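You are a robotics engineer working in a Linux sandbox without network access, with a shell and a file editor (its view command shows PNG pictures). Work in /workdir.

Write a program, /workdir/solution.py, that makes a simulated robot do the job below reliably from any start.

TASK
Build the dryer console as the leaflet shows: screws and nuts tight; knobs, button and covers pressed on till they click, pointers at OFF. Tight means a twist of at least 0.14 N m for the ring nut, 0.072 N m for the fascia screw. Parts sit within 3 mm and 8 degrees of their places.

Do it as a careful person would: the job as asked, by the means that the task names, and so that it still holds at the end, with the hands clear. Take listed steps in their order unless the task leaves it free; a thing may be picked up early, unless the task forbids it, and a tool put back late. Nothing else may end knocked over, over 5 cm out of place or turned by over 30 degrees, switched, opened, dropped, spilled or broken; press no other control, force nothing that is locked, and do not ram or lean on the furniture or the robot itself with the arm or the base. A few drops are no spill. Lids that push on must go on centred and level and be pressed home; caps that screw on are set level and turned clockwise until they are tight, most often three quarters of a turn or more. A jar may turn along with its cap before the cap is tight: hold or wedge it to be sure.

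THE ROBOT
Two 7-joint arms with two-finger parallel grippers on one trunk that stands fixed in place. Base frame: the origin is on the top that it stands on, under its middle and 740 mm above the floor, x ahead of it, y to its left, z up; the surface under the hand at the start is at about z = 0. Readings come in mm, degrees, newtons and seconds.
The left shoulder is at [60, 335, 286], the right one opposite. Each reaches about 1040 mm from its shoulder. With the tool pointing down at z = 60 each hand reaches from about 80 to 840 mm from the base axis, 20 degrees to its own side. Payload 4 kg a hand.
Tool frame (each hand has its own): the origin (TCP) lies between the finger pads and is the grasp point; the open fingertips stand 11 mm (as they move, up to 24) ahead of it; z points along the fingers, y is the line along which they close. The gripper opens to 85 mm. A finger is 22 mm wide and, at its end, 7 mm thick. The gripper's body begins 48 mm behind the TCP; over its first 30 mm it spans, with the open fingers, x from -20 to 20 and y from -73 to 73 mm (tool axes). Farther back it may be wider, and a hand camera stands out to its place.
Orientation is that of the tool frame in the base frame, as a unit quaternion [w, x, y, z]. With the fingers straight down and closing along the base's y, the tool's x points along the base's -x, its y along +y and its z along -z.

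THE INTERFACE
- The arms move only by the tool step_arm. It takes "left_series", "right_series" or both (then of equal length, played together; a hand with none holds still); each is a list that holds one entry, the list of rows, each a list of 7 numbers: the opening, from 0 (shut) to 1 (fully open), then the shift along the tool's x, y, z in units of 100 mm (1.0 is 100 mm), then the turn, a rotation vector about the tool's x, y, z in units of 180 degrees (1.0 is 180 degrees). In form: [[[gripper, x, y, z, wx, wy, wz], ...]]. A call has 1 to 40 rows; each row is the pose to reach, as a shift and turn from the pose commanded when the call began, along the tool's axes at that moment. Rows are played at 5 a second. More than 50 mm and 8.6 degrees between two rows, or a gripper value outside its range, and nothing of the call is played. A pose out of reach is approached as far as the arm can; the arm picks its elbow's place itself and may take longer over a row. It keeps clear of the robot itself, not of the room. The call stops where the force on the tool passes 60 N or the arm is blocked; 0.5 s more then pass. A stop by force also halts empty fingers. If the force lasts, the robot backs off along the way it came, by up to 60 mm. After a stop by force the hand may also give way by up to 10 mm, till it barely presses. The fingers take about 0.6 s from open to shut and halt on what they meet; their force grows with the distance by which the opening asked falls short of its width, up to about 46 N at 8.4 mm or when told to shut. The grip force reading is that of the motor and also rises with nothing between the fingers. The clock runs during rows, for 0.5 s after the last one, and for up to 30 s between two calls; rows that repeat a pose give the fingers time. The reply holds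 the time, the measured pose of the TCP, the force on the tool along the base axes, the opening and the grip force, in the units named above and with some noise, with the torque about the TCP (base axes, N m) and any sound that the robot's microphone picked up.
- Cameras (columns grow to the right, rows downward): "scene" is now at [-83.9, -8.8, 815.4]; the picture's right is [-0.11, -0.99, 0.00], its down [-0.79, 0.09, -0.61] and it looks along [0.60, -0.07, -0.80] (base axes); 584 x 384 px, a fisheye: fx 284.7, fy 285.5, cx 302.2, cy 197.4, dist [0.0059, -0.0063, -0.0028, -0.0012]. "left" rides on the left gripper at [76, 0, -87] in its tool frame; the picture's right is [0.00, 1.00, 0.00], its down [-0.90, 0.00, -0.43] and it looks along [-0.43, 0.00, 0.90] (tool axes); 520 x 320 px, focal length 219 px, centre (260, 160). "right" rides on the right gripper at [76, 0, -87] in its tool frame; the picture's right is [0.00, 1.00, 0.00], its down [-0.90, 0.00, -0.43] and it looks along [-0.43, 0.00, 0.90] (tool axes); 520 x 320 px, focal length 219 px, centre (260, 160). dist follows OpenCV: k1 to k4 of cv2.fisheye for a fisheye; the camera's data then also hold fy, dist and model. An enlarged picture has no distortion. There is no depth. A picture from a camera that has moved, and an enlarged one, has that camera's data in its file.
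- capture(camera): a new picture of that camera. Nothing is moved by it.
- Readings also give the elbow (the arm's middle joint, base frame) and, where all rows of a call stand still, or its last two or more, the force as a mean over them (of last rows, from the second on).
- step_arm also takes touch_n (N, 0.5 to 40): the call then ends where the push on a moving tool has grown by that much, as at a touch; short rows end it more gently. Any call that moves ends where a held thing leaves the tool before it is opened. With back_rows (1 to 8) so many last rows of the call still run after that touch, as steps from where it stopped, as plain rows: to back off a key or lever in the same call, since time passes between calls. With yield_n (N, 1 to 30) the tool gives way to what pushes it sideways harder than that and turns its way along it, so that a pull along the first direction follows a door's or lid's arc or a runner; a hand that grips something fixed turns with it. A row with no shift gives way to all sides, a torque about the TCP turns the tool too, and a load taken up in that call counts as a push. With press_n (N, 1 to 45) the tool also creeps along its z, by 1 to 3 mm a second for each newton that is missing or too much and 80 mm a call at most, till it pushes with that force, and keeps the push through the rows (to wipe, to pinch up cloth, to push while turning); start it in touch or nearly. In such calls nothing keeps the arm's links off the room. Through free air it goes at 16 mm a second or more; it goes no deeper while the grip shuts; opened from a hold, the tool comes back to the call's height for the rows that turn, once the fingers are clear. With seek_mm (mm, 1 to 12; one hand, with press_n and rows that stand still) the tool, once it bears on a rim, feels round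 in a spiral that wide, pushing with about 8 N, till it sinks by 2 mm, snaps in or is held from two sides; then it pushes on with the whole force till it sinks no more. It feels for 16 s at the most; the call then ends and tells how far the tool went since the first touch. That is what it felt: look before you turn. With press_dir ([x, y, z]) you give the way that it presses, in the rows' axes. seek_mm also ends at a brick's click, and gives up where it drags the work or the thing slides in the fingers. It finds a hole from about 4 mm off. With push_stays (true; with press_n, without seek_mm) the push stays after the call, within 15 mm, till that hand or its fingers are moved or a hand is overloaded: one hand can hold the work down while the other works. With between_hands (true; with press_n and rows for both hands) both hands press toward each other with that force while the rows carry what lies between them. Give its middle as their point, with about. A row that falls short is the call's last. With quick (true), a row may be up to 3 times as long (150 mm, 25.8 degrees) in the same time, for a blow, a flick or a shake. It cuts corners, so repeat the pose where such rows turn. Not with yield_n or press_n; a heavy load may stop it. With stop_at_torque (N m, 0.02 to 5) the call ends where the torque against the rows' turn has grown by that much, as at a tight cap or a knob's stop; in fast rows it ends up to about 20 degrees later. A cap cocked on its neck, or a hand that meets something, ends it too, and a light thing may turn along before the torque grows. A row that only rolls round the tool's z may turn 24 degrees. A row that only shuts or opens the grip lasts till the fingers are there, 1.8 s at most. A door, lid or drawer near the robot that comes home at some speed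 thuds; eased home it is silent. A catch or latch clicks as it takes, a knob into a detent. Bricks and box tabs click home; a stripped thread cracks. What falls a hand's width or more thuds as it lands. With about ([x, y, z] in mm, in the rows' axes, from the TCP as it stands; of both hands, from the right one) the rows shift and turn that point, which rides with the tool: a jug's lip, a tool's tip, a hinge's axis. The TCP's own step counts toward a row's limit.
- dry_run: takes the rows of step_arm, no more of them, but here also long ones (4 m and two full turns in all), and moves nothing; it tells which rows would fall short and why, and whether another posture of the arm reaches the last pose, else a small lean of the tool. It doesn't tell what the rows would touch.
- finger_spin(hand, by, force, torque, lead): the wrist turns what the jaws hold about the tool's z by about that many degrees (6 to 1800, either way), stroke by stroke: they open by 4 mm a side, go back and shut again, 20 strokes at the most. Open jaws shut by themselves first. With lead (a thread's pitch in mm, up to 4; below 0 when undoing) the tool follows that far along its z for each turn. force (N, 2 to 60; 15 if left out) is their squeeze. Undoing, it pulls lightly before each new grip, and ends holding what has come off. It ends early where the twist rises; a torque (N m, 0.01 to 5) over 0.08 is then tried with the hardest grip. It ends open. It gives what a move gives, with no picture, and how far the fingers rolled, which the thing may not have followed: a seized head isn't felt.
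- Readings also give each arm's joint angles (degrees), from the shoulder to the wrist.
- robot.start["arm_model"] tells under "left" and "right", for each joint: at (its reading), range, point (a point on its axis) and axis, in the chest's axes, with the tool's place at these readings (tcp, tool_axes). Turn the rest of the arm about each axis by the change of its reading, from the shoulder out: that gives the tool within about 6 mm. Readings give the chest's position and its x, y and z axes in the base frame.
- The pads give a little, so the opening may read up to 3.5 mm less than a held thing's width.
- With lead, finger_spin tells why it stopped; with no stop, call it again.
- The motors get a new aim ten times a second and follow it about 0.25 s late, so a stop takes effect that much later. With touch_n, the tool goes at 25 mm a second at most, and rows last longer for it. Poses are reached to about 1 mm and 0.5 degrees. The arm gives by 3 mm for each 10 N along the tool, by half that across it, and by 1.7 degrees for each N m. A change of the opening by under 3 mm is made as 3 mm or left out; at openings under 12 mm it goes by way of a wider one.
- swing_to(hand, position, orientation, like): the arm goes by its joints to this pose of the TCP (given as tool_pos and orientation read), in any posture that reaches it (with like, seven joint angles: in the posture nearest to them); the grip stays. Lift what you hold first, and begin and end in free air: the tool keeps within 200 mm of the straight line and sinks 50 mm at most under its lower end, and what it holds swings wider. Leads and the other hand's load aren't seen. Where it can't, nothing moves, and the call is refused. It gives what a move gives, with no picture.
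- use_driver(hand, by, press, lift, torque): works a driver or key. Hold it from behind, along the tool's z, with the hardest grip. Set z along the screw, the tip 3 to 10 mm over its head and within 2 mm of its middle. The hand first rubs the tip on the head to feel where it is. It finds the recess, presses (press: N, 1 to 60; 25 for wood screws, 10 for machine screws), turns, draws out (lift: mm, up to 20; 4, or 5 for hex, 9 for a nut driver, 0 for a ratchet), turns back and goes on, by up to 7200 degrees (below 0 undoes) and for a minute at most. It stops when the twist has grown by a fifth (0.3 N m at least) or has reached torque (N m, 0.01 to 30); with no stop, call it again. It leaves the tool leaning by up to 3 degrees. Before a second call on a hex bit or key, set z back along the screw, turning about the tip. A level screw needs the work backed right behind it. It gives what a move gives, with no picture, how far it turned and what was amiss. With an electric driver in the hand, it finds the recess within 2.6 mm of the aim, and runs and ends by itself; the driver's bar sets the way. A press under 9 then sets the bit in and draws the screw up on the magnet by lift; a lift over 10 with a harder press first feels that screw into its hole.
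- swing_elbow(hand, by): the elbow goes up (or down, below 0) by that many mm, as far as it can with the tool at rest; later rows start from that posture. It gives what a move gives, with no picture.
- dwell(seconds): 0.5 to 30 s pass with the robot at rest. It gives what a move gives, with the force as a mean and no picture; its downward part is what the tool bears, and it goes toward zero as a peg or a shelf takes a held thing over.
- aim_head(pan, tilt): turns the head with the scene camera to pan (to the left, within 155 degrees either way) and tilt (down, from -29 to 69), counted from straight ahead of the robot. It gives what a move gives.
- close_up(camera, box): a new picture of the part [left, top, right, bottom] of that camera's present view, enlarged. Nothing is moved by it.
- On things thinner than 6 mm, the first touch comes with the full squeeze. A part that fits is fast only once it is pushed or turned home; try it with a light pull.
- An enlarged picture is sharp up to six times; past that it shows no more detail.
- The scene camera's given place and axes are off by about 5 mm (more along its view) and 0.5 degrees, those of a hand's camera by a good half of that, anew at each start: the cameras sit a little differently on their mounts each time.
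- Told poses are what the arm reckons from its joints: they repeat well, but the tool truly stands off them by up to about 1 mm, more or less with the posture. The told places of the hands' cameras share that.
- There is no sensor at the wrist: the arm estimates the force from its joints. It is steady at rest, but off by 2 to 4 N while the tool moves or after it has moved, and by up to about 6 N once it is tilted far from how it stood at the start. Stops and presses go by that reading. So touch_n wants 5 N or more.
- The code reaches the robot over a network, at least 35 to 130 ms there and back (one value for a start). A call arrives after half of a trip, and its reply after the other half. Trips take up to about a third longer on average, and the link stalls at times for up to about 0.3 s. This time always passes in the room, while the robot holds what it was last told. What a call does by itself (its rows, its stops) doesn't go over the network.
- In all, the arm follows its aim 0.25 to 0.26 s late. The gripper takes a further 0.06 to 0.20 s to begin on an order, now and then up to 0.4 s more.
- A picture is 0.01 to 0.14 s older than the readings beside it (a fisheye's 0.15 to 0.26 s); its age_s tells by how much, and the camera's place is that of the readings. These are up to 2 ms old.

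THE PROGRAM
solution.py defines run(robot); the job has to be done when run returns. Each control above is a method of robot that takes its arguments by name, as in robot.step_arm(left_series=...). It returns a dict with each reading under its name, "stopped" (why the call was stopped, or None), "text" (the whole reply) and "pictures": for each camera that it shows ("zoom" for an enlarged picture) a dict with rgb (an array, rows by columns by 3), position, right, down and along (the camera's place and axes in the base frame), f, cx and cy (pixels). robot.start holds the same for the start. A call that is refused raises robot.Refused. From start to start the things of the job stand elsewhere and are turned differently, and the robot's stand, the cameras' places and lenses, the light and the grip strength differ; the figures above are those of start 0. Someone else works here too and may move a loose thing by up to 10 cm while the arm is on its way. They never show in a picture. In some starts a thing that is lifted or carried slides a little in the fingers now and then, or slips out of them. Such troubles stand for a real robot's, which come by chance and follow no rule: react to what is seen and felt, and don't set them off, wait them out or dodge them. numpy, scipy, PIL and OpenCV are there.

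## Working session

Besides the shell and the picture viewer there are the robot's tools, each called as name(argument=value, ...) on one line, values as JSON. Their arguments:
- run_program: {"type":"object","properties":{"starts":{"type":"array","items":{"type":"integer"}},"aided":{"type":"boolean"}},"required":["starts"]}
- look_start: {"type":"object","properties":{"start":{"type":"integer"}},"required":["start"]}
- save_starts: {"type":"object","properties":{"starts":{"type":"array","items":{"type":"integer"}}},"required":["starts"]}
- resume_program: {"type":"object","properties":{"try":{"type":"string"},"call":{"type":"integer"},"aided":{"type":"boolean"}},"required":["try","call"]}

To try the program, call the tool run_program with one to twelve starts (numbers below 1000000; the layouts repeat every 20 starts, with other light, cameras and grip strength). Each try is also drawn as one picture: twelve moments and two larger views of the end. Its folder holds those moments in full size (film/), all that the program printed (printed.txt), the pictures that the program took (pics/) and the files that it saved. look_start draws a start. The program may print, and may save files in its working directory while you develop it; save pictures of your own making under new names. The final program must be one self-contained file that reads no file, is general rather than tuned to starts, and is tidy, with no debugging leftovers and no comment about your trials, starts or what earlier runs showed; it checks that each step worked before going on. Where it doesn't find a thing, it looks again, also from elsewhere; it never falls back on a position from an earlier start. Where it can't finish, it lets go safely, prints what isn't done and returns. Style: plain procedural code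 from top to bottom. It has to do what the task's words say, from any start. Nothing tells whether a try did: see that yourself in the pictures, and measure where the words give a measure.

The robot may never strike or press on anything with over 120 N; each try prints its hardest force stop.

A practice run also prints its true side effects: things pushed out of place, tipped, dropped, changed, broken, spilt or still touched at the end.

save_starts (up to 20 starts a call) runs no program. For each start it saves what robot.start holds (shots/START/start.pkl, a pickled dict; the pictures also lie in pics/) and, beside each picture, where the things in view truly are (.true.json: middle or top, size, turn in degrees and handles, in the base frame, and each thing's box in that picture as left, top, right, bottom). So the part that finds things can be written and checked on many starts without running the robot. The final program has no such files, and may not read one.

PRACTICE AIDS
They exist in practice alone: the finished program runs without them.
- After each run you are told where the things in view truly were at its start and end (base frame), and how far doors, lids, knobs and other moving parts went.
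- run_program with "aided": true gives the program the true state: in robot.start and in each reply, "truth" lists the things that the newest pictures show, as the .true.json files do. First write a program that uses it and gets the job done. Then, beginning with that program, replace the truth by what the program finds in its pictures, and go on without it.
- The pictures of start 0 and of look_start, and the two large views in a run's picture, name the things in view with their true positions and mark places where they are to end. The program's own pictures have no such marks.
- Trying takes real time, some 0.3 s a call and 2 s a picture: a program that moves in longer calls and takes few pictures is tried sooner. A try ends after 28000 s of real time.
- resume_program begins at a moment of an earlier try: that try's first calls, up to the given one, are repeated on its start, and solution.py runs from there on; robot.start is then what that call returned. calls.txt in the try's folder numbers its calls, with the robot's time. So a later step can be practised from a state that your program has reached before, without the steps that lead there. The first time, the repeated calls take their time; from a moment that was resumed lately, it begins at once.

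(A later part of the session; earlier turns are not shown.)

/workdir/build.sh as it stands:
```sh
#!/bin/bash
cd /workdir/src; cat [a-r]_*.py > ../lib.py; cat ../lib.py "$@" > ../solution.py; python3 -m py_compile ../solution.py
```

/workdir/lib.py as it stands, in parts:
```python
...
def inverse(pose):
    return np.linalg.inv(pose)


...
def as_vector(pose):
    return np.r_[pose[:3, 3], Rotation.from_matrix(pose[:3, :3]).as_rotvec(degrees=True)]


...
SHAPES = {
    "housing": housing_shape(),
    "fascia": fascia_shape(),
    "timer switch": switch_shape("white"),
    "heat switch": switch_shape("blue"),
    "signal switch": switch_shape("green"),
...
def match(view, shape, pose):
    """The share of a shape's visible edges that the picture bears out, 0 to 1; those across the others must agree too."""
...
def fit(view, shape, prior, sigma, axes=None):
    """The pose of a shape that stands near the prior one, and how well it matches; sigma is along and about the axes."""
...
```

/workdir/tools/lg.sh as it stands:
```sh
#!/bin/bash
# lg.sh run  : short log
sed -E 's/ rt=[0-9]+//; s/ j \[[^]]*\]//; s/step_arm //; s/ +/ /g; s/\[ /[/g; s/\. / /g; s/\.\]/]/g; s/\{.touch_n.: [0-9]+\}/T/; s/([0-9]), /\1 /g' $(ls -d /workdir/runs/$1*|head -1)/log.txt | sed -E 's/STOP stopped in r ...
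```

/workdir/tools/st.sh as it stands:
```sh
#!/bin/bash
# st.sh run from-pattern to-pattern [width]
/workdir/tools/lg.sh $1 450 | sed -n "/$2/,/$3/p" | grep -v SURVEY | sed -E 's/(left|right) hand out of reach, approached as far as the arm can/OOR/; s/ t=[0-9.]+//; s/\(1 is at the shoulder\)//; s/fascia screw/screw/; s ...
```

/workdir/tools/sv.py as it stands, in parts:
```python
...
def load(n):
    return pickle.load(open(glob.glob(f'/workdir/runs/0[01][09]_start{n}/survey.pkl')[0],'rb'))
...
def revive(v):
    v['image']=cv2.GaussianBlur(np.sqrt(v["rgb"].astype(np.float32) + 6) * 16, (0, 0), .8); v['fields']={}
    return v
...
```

```bash
cd /workdir && ls runs/027_start12/p*.jpg | head -8; python3 tools/mont.py view/a.png 1 1 runs/027_start12/p05.jpg runs/027_start12/v063.jpg 2>&1 | tail -1; cat tools/mont.py
```

```text
runs/027_start12/p01.jpg
runs/027_start12/p02.jpg
runs/027_start12/p03.jpg
runs/027_start12/p04.jpg
runs/027_start12/p05.jpg
runs/027_start12/p06.jpg
runs/027_start12/p07.jpg
runs/027_start12/p08.jpg
import sys
from PIL import Image, ImageDraw
def mont(files,out,cols=3,scale=1.0,labels=None):
    ims=[Image.open(f).convert('RGB') if isinstance(f,str) else Image.fromarray(f) for f in files]
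    ims=[i.resize((int(i.width*scale),int(i.height*scale)),Image.LANCZOS) for i in ims]
    w=max(i.width for i in ims);h=max(i.height for i in ims)
    rows=(len(ims)+cols-1)//cols
    M=Image.new('RGB',(w*cols,h*rows))
    d=ImageDraw.Draw(M)
    for k,i in enumerate(ims):
        M.paste(i,((k%cols)*w,(k//cols)*h))
        lab=labels[k] if labels else (files[k][-32:] if isinstance(files[k],str) else str(k))
        d.text(((k%cols)*w+3,(k//cols)*h+3),lab,fill=(255,255,0))
    M.save(out)
if __name__=='__main__':
    mont(sys.argv[4:],sys.argv[1],int(sys.argv[2]),float(sys.argv[3]))
```

View /workdir/view/a.png

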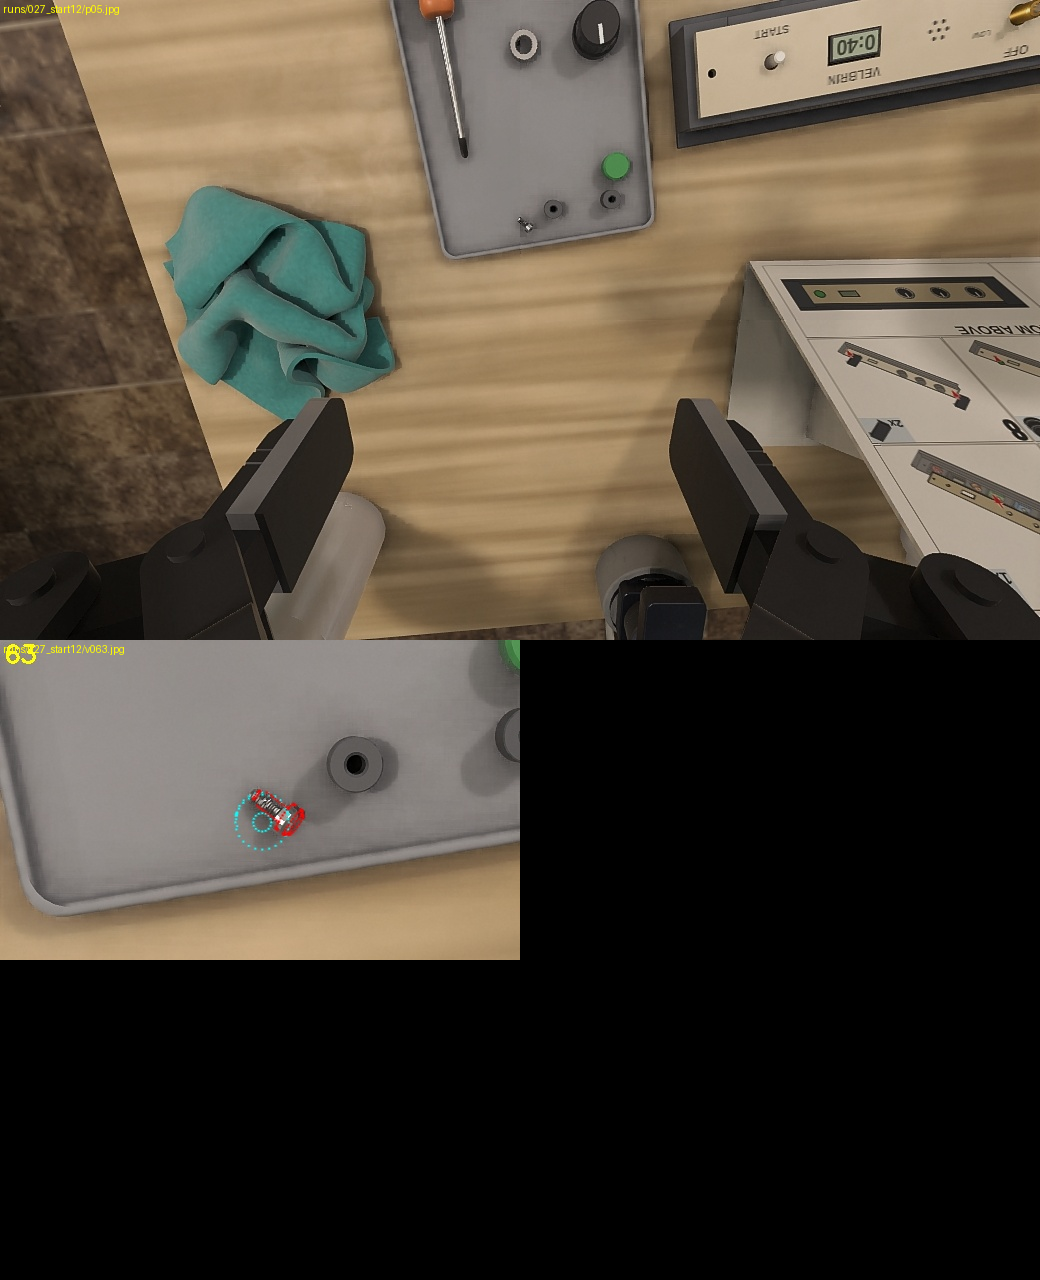

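```bash
cd /workdir && cat > tools/t11.py <<'E'
import sys,re,glob,collections
import numpy as np
np.set_printoptions(precision=1,suppress=True,linewidth=200)
S=collections.defaultdict(list)
for d in sorted(glob.glob('/workdir/runs/'+sys.argv[1]+'*')):
    state=0
    for l in open(d+'/log.txt'):
        if 'take<bring step_arm' in l: state=1
        m=re.match(r'\s+fit (v\d+) (.*) q=([\d.]+) \[(.*)\] d \[(.*)\] ?(W?)',l)
        if m and state==1 and m[2] not in('housing','post'):
            S[m[2]].append((d[-11:],m[1],float(m[3]),np.array(m[5].split(),float))); state=0
for k,v in S.items():
    a=np.array([x[3] for x in v]); q=np.array([x[2] for x in v])
    print(k,len(v),'q',np.percentile(q,[0,20,50]).round(2).tolist(),'mean',np.median(a,0)[[0,2,4]],'sd',a.std(0)[[0,2,4]],'dx sorted',np.sort(a[:,0])[[0,1,2,-3,-2,-1]])
    for x in v:
        if (abs(x[3][0])>2 or x[2]<.5) and k!='fascia screw': print('    ',x)
E
python3 tools/t11.py "02[57]"
```

```text
timer switch 21 q [0.54, 0.57, 0.61] mean [ 0.3 -0.3  0. ] sd [0.5 0.6 0.6] dx sorted [-0.5 -0.5 -0.2  0.9  1.1  1.2]
heat switch 20 q [0.56, 0.58, 0.6] mean [ 0.1 -0.2  0.2] sd [0.7 0.5 0.7] dx sorted [-1.6 -1.1 -0.9  0.7  0.7  1. ]
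signal switch 21 q [0.5, 0.55, 0.58] mean [ 0.1 -0.2  0.2] sd [0.5 0.6 0.6] dx sorted [-0.5 -0.3 -0.1  0.7  0.7  1.9]
buzzer 20 q [0.71, 0.74, 0.76] mean [-0.1  0.3 -0.6] sd [0.3 0.3 0.2] dx sorted [-0.7 -0.5 -0.5  0.3  0.3  0.5]
time display 24 q [0.6, 0.69, 0.73] mean [0.2 0.1 0.1] sd [0.6 0.9 0.8] dx sorted [-0.8 -0.5 -0.3  0.9  0.9  2.5]
     ('/025_start2', 'v023', 0.69, array([ 2.5, -0. ,  2. ,  0. ,  1.4, -0. ]))
start switch 20 q [0.64, 0.67, 0.7] mean [ 0.5  0.1 -1.4] sd [0.4 0.2 0.6] dx sorted [-0.4 -0.2 -0.1  0.7  1.1  1.5]
fascia 19 q [0.61, 0.76, 0.78] mean [-0.2 -0.1 -0.1] sd [0.4 0.2 0.2] dx sorted [-0.9 -0.6 -0.6  0.2  0.3  0.7]
fascia screw 72 q [0.27, 0.43, 0.5] mean [ 0.2 -0.1  0.2] sd [0.7 0.2 0.7] dx sorted [-4.1 -2.5 -1.   0.8  0.9  0.9]
ring nut 44 q [0.52, 0.57, 0.62] mean [0.1 0.3 1.4] sd [0.4 0.2 0.3] dx sorted [-0.8 -0.7 -0.5  0.7  1.   1.5]
start button 11 q [0.72, 0.73, 0.73] mean [ 0.   0.3 -0.2] sd [0.7 0.2 0.3] dx sorted [-1.3 -0.8 -0.2  0.4  0.9  1.4]
control knob 39 q [0.63, 0.69, 0.72] mean [-0.1  0.  -0.5] sd [0.5 0.4 0.5] dx sorted [-1.8 -1.1 -0.8  0.5  0.5  0.5]
end cover 31 q [0.58, 0.7, 0.75] mean [0.1 0.1 0. ] sd [0.7 0.3 0.4] dx sorted [-2.5 -1.4 -1.2  0.7  1.   1.6]
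     ('/025_start7', 'v109', 0.75, array([-2.5, -0. ,  0.3,  0.3,  0.8,  0.1]))
```

```bash
cd /workdir && tools/st.sh 027_start0 "== step 2" "== step 3" 130 | grep -v "lower l\|lower r" | head -24; echo; tools/st.sh 027_start13 "== step 4" "XX" 130 | grep -v "lower l\|lower r"| head -22; echo; tools/st.sh 025_start2 "== step 4" "== step 5" 130 | grep -v "lower l\|lower r"| head -22
```

```text
== step 2 signal switch call 78
 plan right w 45.9 hand [707 -498 42 187 0 0] target [-9 0 5 0 0 0] 0.0s
79 travel<approach r 10 [707.5 -497.6 87.2] F [-0.7 -2.3 0.5] w 45.6 0.0 
 fit v016 signal switch q=0.65 [706.8 -497.8 4 0 -0.1 96 ] d [0.1 -0.2 0 -0 -0.1 -0.5] 
 plan right w 45.9 hand [707 -498 42 186 0 0] target [-9 0 5 0 0 0] 0.0s
81 take r 1 [706.9 -497.6 61.1] F [2.1 -1.3 -1.1] w 45.6 0.1 
82 feel_down<take r 1 T [706.2 -498.3 42.0] F [1.6 -1.1 -0.8] w 45.6 0.2 
83 take r 1 [706.7 -498.4 42.7] F [2.5 -0.9 -1.3] w 33.9 45.6 
84 travel<travel l 9 [469.7 400.1 239.7] F [-0.7 0.4 0.4] w 85.1 0.0 
85 travel<line_up r 13 [507.8 -141.2 76.2] F [0.9 -1.1 -1.6] w 33.9 46.1 
 fit v017 signal switch q=0.51 [509.5 -140.8 35.1 0.7 0.6 99.2] d [1.9 0.1 2.3 0.1 -1.3 0 ] 
 fit v017 housing q=0.68 [507.5 -132.8 -0 -0.3 -0.3 99.1] d [-0.2 0.8 0 -0.4 0.1 0.1] 
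87 feel_down<line_up r 1 T [506.9 -141.7 57.2] F [0.3 -0.5 1.5] w 33.9 46.2 
 fit v018 signal switch q=0.60 [509.1 -141.3 16.1 -0.5 -0.3 99.2] d [-0.3 0 0.4 -0 0.4 -0 ] 
 fit v018 housing q=0.72 [507.6 -132.2 0.4 -0.3 -0.4 99.1] d [0.6 -0 0.4 -0.5 -0 -0.1] 
140 travel r 13 [708.8 -496.8 90.1] F [0.5 -0.7 -1.8] w 33.9 45.8 
141 travel r 1 [704.4 -499.0 85.4] F [0.9 0.4 -0.5] w 33.9 45.9 
142 feel_down r 2 T [704.1 -498.0 47.9] F [0.5 -1.8 1.9] w 33.9 45.8 TOUCH 
143 release r 2 [704.1 -498.0 47.8] F [0.7 -2.0 1.6] w 42.8 0.0 
144 release r 2 [703.8 -498.1 92.5] F [1.1 0.5 0.5] w 42.8 0.0 
!! MISHAP it doesn't go into its place
145 back_off<back_off r 1 [704.3 -497.9 115.1] F [-2.1 -0.9 -0.8] w 42.8 0.0 
146 travel<survey r 6 [659.7 -495.8 250.5] F [-0.4 -0.7 0.2] w 85.1 0.0 
 plan right w 45.9 hand [705 -497 42 186 0 0] target [-9 0 5 0 0 0] 0.0s

== step 4 time display call 102
 plan right w 55.9 hand [646 -566 41 182 0 0] target [108 0 5 0 0 0] 0.0s
103 travel<approach r 11 [647.0 -565.4 85.5] F [-0.5 -0.3 -1.4] w 56.4 0.0 
 fit v024 time display q=0.77 [646 -565.7 3.9 0.2 0.1 91.9] d [0.2 0.1 -0.1 0.2 -0 -0.1] 
 plan right w 55.9 hand [646 -566 41 182 0 0] target [108 0 5 0 0 0] 0.0s
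105 take r 1 [646.3 -565.7 61.6] F [-0.5 0.9 -2.2] w 56.4 0.0 
106 feel_down<take r 1 T [645.3 -566.2 40.9] F [0.4 0.5 -1.1] w 56.4 0.1 
107 take r 1 [645.6 -565.9 41.1] F [0.3 0.5 -1.3] w 44.1 38.8 
108 travel<travel l 9 [469.6 400.1 240.1] F [-0.5 -1.9 0.6] w 85.2 0.0 
109 travel<line_up r 13 [533.7 -140.5 75.1] F [0.0 1.7 -1.6] w 44.1 38.7 
 fit v025 time display q=0.70 [534.7 -140.9 35.8 0.9 0.9 88.3] d [0.8 0 2.2 0.1 -1.4 -0.1] 
 fit v025 housing q=0.65 [530.2 -249.2 -0.3 -0.4 -0.5 88.3] d [-0.4 -0 -0.2 -0.5 -0.1 0.1] 
111 feel_down<line_up r 1 T [531.3 -141.2 56.0] F [0.7 -0.2 -1.6] w 44.1 38.9 
 fit v026 time display q=0.74 [532.3 -141.4 16.6 -0.2 -0.2 88.3] d [-0.3 -0.1 0.5 0.1 0 -0.1] 
 fit v026 housing q=0.66 [530.1 -248.9 -0.5 -0.2 -0.4 88.3] d [0.3 0.3 -0.2 -0.4 -0.1 -0 ] 
115 release r 2 [531.0 -141.4 45.8] F [0.5 1.2 -0.6] w 52.8 0.1 
116 release r 2 [531.2 -141.4 91.1] F [0.7 1.8 -0.9] w 52.8 0.1 
 fit v027 housing q=0.69 [529.8 -249.2 -0.7 -0.2 -0.4 88.3] d [-0.4 0.4 -0.5 -0.4 -0.1 -0 ] 
 fit v027 time display q=0.64 [532.5 -141.2 5 0.2 -0.2 88.1] d [0 0.5 0.5 0.4 -0.1 -0.1] 
 fit v027 time display q=0.71 [535.3 -141.9 8.9 -2 -0.5 88.7] d [-0.6 -2.4 4.5 -1.2 1 0.4] W
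 plan right w 55.9 hand [534 -141 46 179 -1 -2] target [108 0 5 0 0 0] 0.0s
118 travel<approach r 1 [533.2 -140.2 90.9] F [0.8 1.5 -0.5] w 55.5 0.1 

== step 4 time display call 100
 plan right w 55.9 hand [592 -552 41 179 0 0] target [108 0 5 0 0 0] 0.0s
101 travel<approach r 11 [593.5 -552.1 86.0] F [-0.9 -1.4 2.4] w 56.5 0.1 
 fit v022 time display q=0.82 [591.5 -550.4 3.8 0.2 0.2 88.4] d [1.1 0.8 -0.2 0.2 0 -0.1] 
 plan right w 55.9 hand [591 -550 41 178 0 0] target [108 0 5 0 0 0] 0.0s
103 take r 1 [590.8 -550.0 60.2] F [0.3 -0.7 2.7] w 56.5 0.0 
104 feel_down<take r 1 T [591.8 -550.4 41.4] F [-0.7 0.0 2.6] w 56.5 0.0 
105 take r 1 [591.5 -550.7 41.2] F [-1.9 -1.4 2.7] w 44.1 46.8 
106 travel<travel l 9 [470.2 400.4 240.0] F [0.8 -1.4 -0.3] w 84.8 0.0 
107 travel<line_up r 13 [474.0 -124.5 74.3] F [-0.1 -1.9 2.9] w 44.1 46.4 
 fit v023 time display q=0.69 [477.6 -125 35.1 -1.4 -1.6 82.8] d [2.5 -0 2 0 1.4 -0 ] 
 fit v023 housing q=0.70 [461 -231.8 0.2 -0.3 -0.2 82.7] d [-0.1 -0.1 0.1 -0.4 0 0 ] 
109 feel_down<line_up r 1 T [472.1 -124.1 56.9] F [-0.6 -0.5 0.4] w 44.1 47.0 
 fit v024 time display q=0.72 [472.1 -124 16.7 1.2 1 82.4] d [-1.5 -0.1 1.2 0.1 -1.9 -0.1] 
 fit v024 housing q=0.66 [460.9 -231.5 0.4 -0.3 -0.2 82.7] d [0.2 0.2 0.4 -0.3 -0 0 ] 
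113 release r 2 [473.5 -124.0 46.6] F [0.1 -0.5 2.7] w 52.7 0.0 
114 release r 1 [473.7 -124.0 91.8] F [-0.3 0.0 0.4] w 52.7 0.1 
 fit v025 housing q=0.71 [460.9 -231.3 -0.2 -0.2 -0.2 82.7] d [0.2 0.1 -0.1 -0.2 -0 -0 ] 
 fit v025 time display q=0.70 [475.1 -124 5.4 -0.1 -0.2 82.6] d [0.2 -0.5 0.6 0.1 -0.1 -0.1] 
== step 5 start switch call 115
```

```bash
cd /workdir && ./build.sh && cat > tools/t12.py <<'E'
import sys,re; sys.path.insert(0,'/workdir/tools')
from sv import *
import collections
np.set_printoptions(precision=1,suppress=True,linewidth=200)
S=collections.defaultdict(list)
for d in sorted(glob.glob('/workdir/runs/'+sys.argv[1]+'*')):
    state=0
    for l in open(d+'/log.txt'):
        if 'take<bring step_arm' in l: state=1
        m=re.match(r'\s+fit (v\d+) (.*) q=([\d.]+) \[(.*)\] d \[(.*)\] ?(W?)',l)
        if m and state==1 and m[2] not in('housing','post'):
            state=0
            if m[2]=='fascia screw': continue
            v=revive(pickle.load(open(f'{d}/{m[1]}.pkl','rb')))
            name,prior,sigma,axes,pose,q,covers,_=v['fits'][0]; v['covers']=covers
            p2,q2=fit(v,SHAPES[name],prior,[.1,.15,4,.3,2,.3],axes)
            dd=as_vector(inverse(axes)@p2@inverse(prior)@axes)
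            S[name].append((d[-11:],m[1],round(q,2),round(q2,2),dd))
for k,v in S.items():
    a=np.array([x[4] for x in v]); print(k,np.sort(a[:,2]), 'dq',np.sort([100*(x[3]-x[2]) for x in v])[[0,1,-2,-1]])
    for x in v:
        if abs(x[4][2])>2: print('   ',x)
E
python3 tools/t12.py "02[57]"
```

```text
timer switch [-0.6 -0.6 -0.5 -0.5 -0.3 -0.1 -0.  -0.  -0.   0.   0.   0.1  0.1  0.3  0.3  0.3  0.3  0.4  0.4  0.7  2. ] dq [-5. -5.  1.  1.]
heat switch [-1.  -0.9 -0.5 -0.4 -0.2 -0.2 -0.2 -0.2 -0.1 -0.1 -0.1  0.   0.1  0.1  0.1  0.2  0.2  0.2  0.7  1. ] dq [-3. -2.  1.  1.]
signal switch [-0.6 -0.5 -0.5 -0.5 -0.3 -0.2 -0.1 -0.1 -0.1 -0.1 -0.   0.   0.1  0.1  0.1  0.3  0.3  0.4  0.5  0.6  5.9] dq [-3. -2.  1.  3.]
    ('/027_start0', 'v017', 0.51, 0.54, array([ 0. , -0. ,  5.9,  0.1, -0.1,  0. ]))
buzzer [-0.8 -0.5 -0.4 -0.3 -0.3 -0.3 -0.2 -0.2 -0.   0.2  0.2  0.2  0.2  0.3  0.3  0.5  0.6  0.6  1.   1. ] dq [-3. -2.  0.  1.]
time display [-0.6 -0.4 -0.3 -0.3 -0.3 -0.2 -0.2 -0.2 -0.2  0.2  0.3  0.4  0.4  0.4  0.5  0.5  0.6  1.5  1.9  2.   2.   2.4  3.2  4.5] dq [-2. -2.  2.  3.]
    ('/025_start2', 'v023', 0.69, 0.71, array([ 0. ,  0. ,  4.5,  0. , -0.4, -0. ]))
    ('/027_start0', 'v028', 0.77, 0.77, array([-0. ,  0. ,  2.4,  0. ,  0. , -0.1]))
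    ('027_start13', 'v025', 0.7, 0.73, array([ 0. ,  0. ,  3.2,  0.1, -1. , -0.1]))
    ('027_start15', 'v029', 0.66, 0.67, array([ 0. ,  0. ,  2. , -0. ,  1.2, -0.1]))
    ('027_start15', 'v033', 0.69, 0.7, array([-0. ,  0. ,  2. ,  0.2, -0.8, -0.2]))
start switch [-0.7 -0.2  0.1  0.3  0.3  0.3  0.5  0.6  0.7  0.7  0.7  0.8  0.8  0.8  1.   1.   1.1  1.3  1.7  2.2] dq [-8. -2.  1.  1.]
    ('/025_start6', 'v029', 0.7, 0.62, array([ 0. ,  0.1,  2.2, -0. , -1.1,  0. ]))
fascia [-1.3 -1.  -0.4 -0.4 -0.4 -0.4 -0.3 -0.3 -0.2 -0.2 -0.1 -0.1 -0.1 -0.   0.   0.   0.   0.   0.1] dq [-8. -7.  0.  0.]
ring nut [-0.7 -0.6 -0.4 -0.3 -0.3 -0.2 -0.2 -0.1 -0.1 -0.1 -0.1 -0.   0.1  0.2  0.2  0.2  0.3  0.3  0.3  0.3  0.3  0.4  0.4  0.4  0.4  0.5  0.5  0.6  0.6  0.7  0.7  0.7  0.7  0.8  0.8  0.9  0.9  1.   1.1
  1.1  1.3  1.5  1.6  2.4] dq [-3. -2.  2.  2.]
    ('/025_start1', 'v073', 0.59, 0.57, array([ 0. , -0. ,  2.4, -0. ,  0. ,  0. ]))
start button [-1.  -1.  -0.1  0.2  0.3  0.4  0.4  0.4  0.6  1.4  2.4] dq [-4. -4.  1.  2.]
    ('/025_start1', 'v085', 0.73, 0.69, array([ 0.1, -0. ,  2.4, -0. , -0.6,  0. ]))
control knob [-2.  -1.  -1.  -0.9 -0.9 -0.8 -0.8 -0.6 -0.6 -0.5 -0.5 -0.5 -0.5 -0.4 -0.4 -0.3 -0.3 -0.3 -0.3 -0.2 -0.1 -0.1 -0.   0.   0.   0.1  0.1  0.3  0.4  0.4  0.4  0.4  0.4  0.5  0.5  0.5  0.6  0.7  0.7] dq [-15. -13.   1.   1.]
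    ('/025_start2', 'v074', 0.74, 0.61, array([-0.,  0., -2.,  0.,  0., -0.]))
end cover [-1.6 -1.3 -1.1 -0.7 -0.6 -0.3 -0.   0.   0.1  0.2  0.2  0.2  0.4  0.4  0.5  0.6  0.6  0.9  1.3  1.4] dq [-15.  -9.   0.   1.]
housing [-1.1 -0.8 -0.7 -0.6 -0.5 -0.5  0.2  6.3  6.6 10.3 10.5] dq [-45. -44. -32. -31.]
    ('/025_start3', 'v141', 0.7, 0.27, array([ 0. , -0.1,  6.6, -0.3, -6.7,  0. ]))
    ('/025_start3', 'v142', 0.69, 0.25, array([-0.1, -0.4, 10.3, -0.1,  1. , -0.2]))
    ('/025_start3', 'v143', 0.7, 0.26, array([ 0. , -0. ,  6.3, -0.2, -6.4, -0.1]))
    ('/025_start3', 'v144', 0.68, 0.28, array([ 0. , -0.2, 10.5, -0.3,  0.2, -0.2]))
```

```bash
cd /workdir && sed -n 33,52p src/e_search.py; grep -n "SURVEY\|speck" runs/027_start6/log.txt | cut -c1-110 | sed -n 1,60p | grep -v "q=0.[0-4]\|q=-"
```

```text
def from_above(view, z, cell):
    """What the view shows of the level z, as a map: its points, colours and edges, and where it is seen."""
    key = z, cell, len(view["covers"])
    if key not in view["fields"]:
        h, w = view["rgb"].shape[:2]
        corners = on_plane(view, [(0, 0), (w, 0), (0, h), (w, h)], z)[:, :2]
        low, high = np.maximum(corners.min(0), WORK_AREA[0]), np.minimum(corners.max(0), WORK_AREA[1])
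        x, y = np.meshgrid(*(np.arange(a, max(b, a + 9 * cell), cell) for a, b in zip(low, high)))
        points = np.dstack([x, y, np.full_like(x, z)])
        coarse = points[1::3, 1::3]
        seen = in_sight(view, coarse.reshape(-1, 3), 2).reshape(coarse.shape[:2]).astype(np.uint8)
        seen = cv2.erode(cv2.resize(seen, x.shape[::-1], interpolation=cv2.INTER_NEAREST), np.ones((3, 3)))
        pixels, density = project(view, points), cell * scale_at(view, shift(*points.mean((0, 1))))
        image = cv2.GaussianBlur(view["image"], (0, 0), .35 * density) if density > 1.5 else view["image"]
        field = spread(edge_field(sample(image, pixels)) * seen[..., None], 1.1)
        view["fields"][key] = points, sample(view["rgb"], pixels), field, seen > 0
    return view["fields"][key]

12:   SURVEY p01 {'housing': [503.0, -254.0, 92.0], 'switch ': [548.0, -615.0, 91.0]} [('timer swi', 602, -658
14:   SURVEY p02 {'housing': [503.0, -254.0, 92.0], 'switch ': [548.0, -615.0, 91.0]} [('fascia', 660, -248, 0
19:   speck v002 [264. -31.   4.] q=0.66 [271.6 -21.7   1.7  31.7 -71.2  40.6]
23:   speck v004 [555.  22.   4.] q=0.54 [540.   30.3   1.7 110.8  -0.  141.8]
27:   speck v006 [415. -38.   4.] q=0.83 [415.2 -49.5   1.7 -55.  -61.1 -70.5]
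28:   SURVEY p03 {'housing': [503.0, -254.0, 92.0], 'switch ': [548.0, -615.0, 91.0], 'knob tr': [504.0, 125.0
30:   SURVEY p04 {'housing': [503.0, -254.0, 92.0], 'switch ': [548.0, -615.0, 91.0], 'knob tr': [504.0, 125.0
189:   speck v036 [414. -41.   4.] q=0.81 [415.5 -50.4   1.7 -55.  -61.1 -70.5]
241:   speck v043 [266. -28.   4.] q=0.74 [272.6 -22.2   1.7  27.8 -72.4  35.6]
258:   speck v046 [ 497. -114.   41.] q=0.59 [ 496.2 -105.4   39.7   58.9  -58.9   75.3]
263:   speck v047 [ 496. -114.   42.] q=0.85 [ 496.4 -105.1   39.7   55.   -61.1   70.5]
356:   speck v056 [ 467. -483.    4.] q=0.56 [ 478.1 -487.6    1.7  -23.8  -73.3  -30.5]
362:   speck v059 [ 235. -611.    4.] q=0.51 [ 235.  -601.5    1.7   15.9  -74.8   20.4]
367:   SURVEY p05 {'housing': [503.0, -254.0, 93.0], 'switch ': [548.0, -615.0, 91.0], 'knob tr': [504.0, 125.
375:   speck v064 [ 468. -483.    4.] q=0.55 [ 480.  -483.9    1.7    0.   -76.     0. ]
387:   speck v070 [ 559. -480.    4.] q=0.59 [ 558.8 -467.8    1.7   51.2  -63.2   65.5]
394:   SURVEY p06 {'housing': [503.0, -254.0, 93.0], 'switch ': [548.0, -615.0, 91.0], 'knob tr': [504.0, 125.
418:   SURVEY p07 {'housing': [503.0, -254.0, 93.0], 'switch ': [548.0, -615.0, 91.0], 'knob tr': [504.0, 125.
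```

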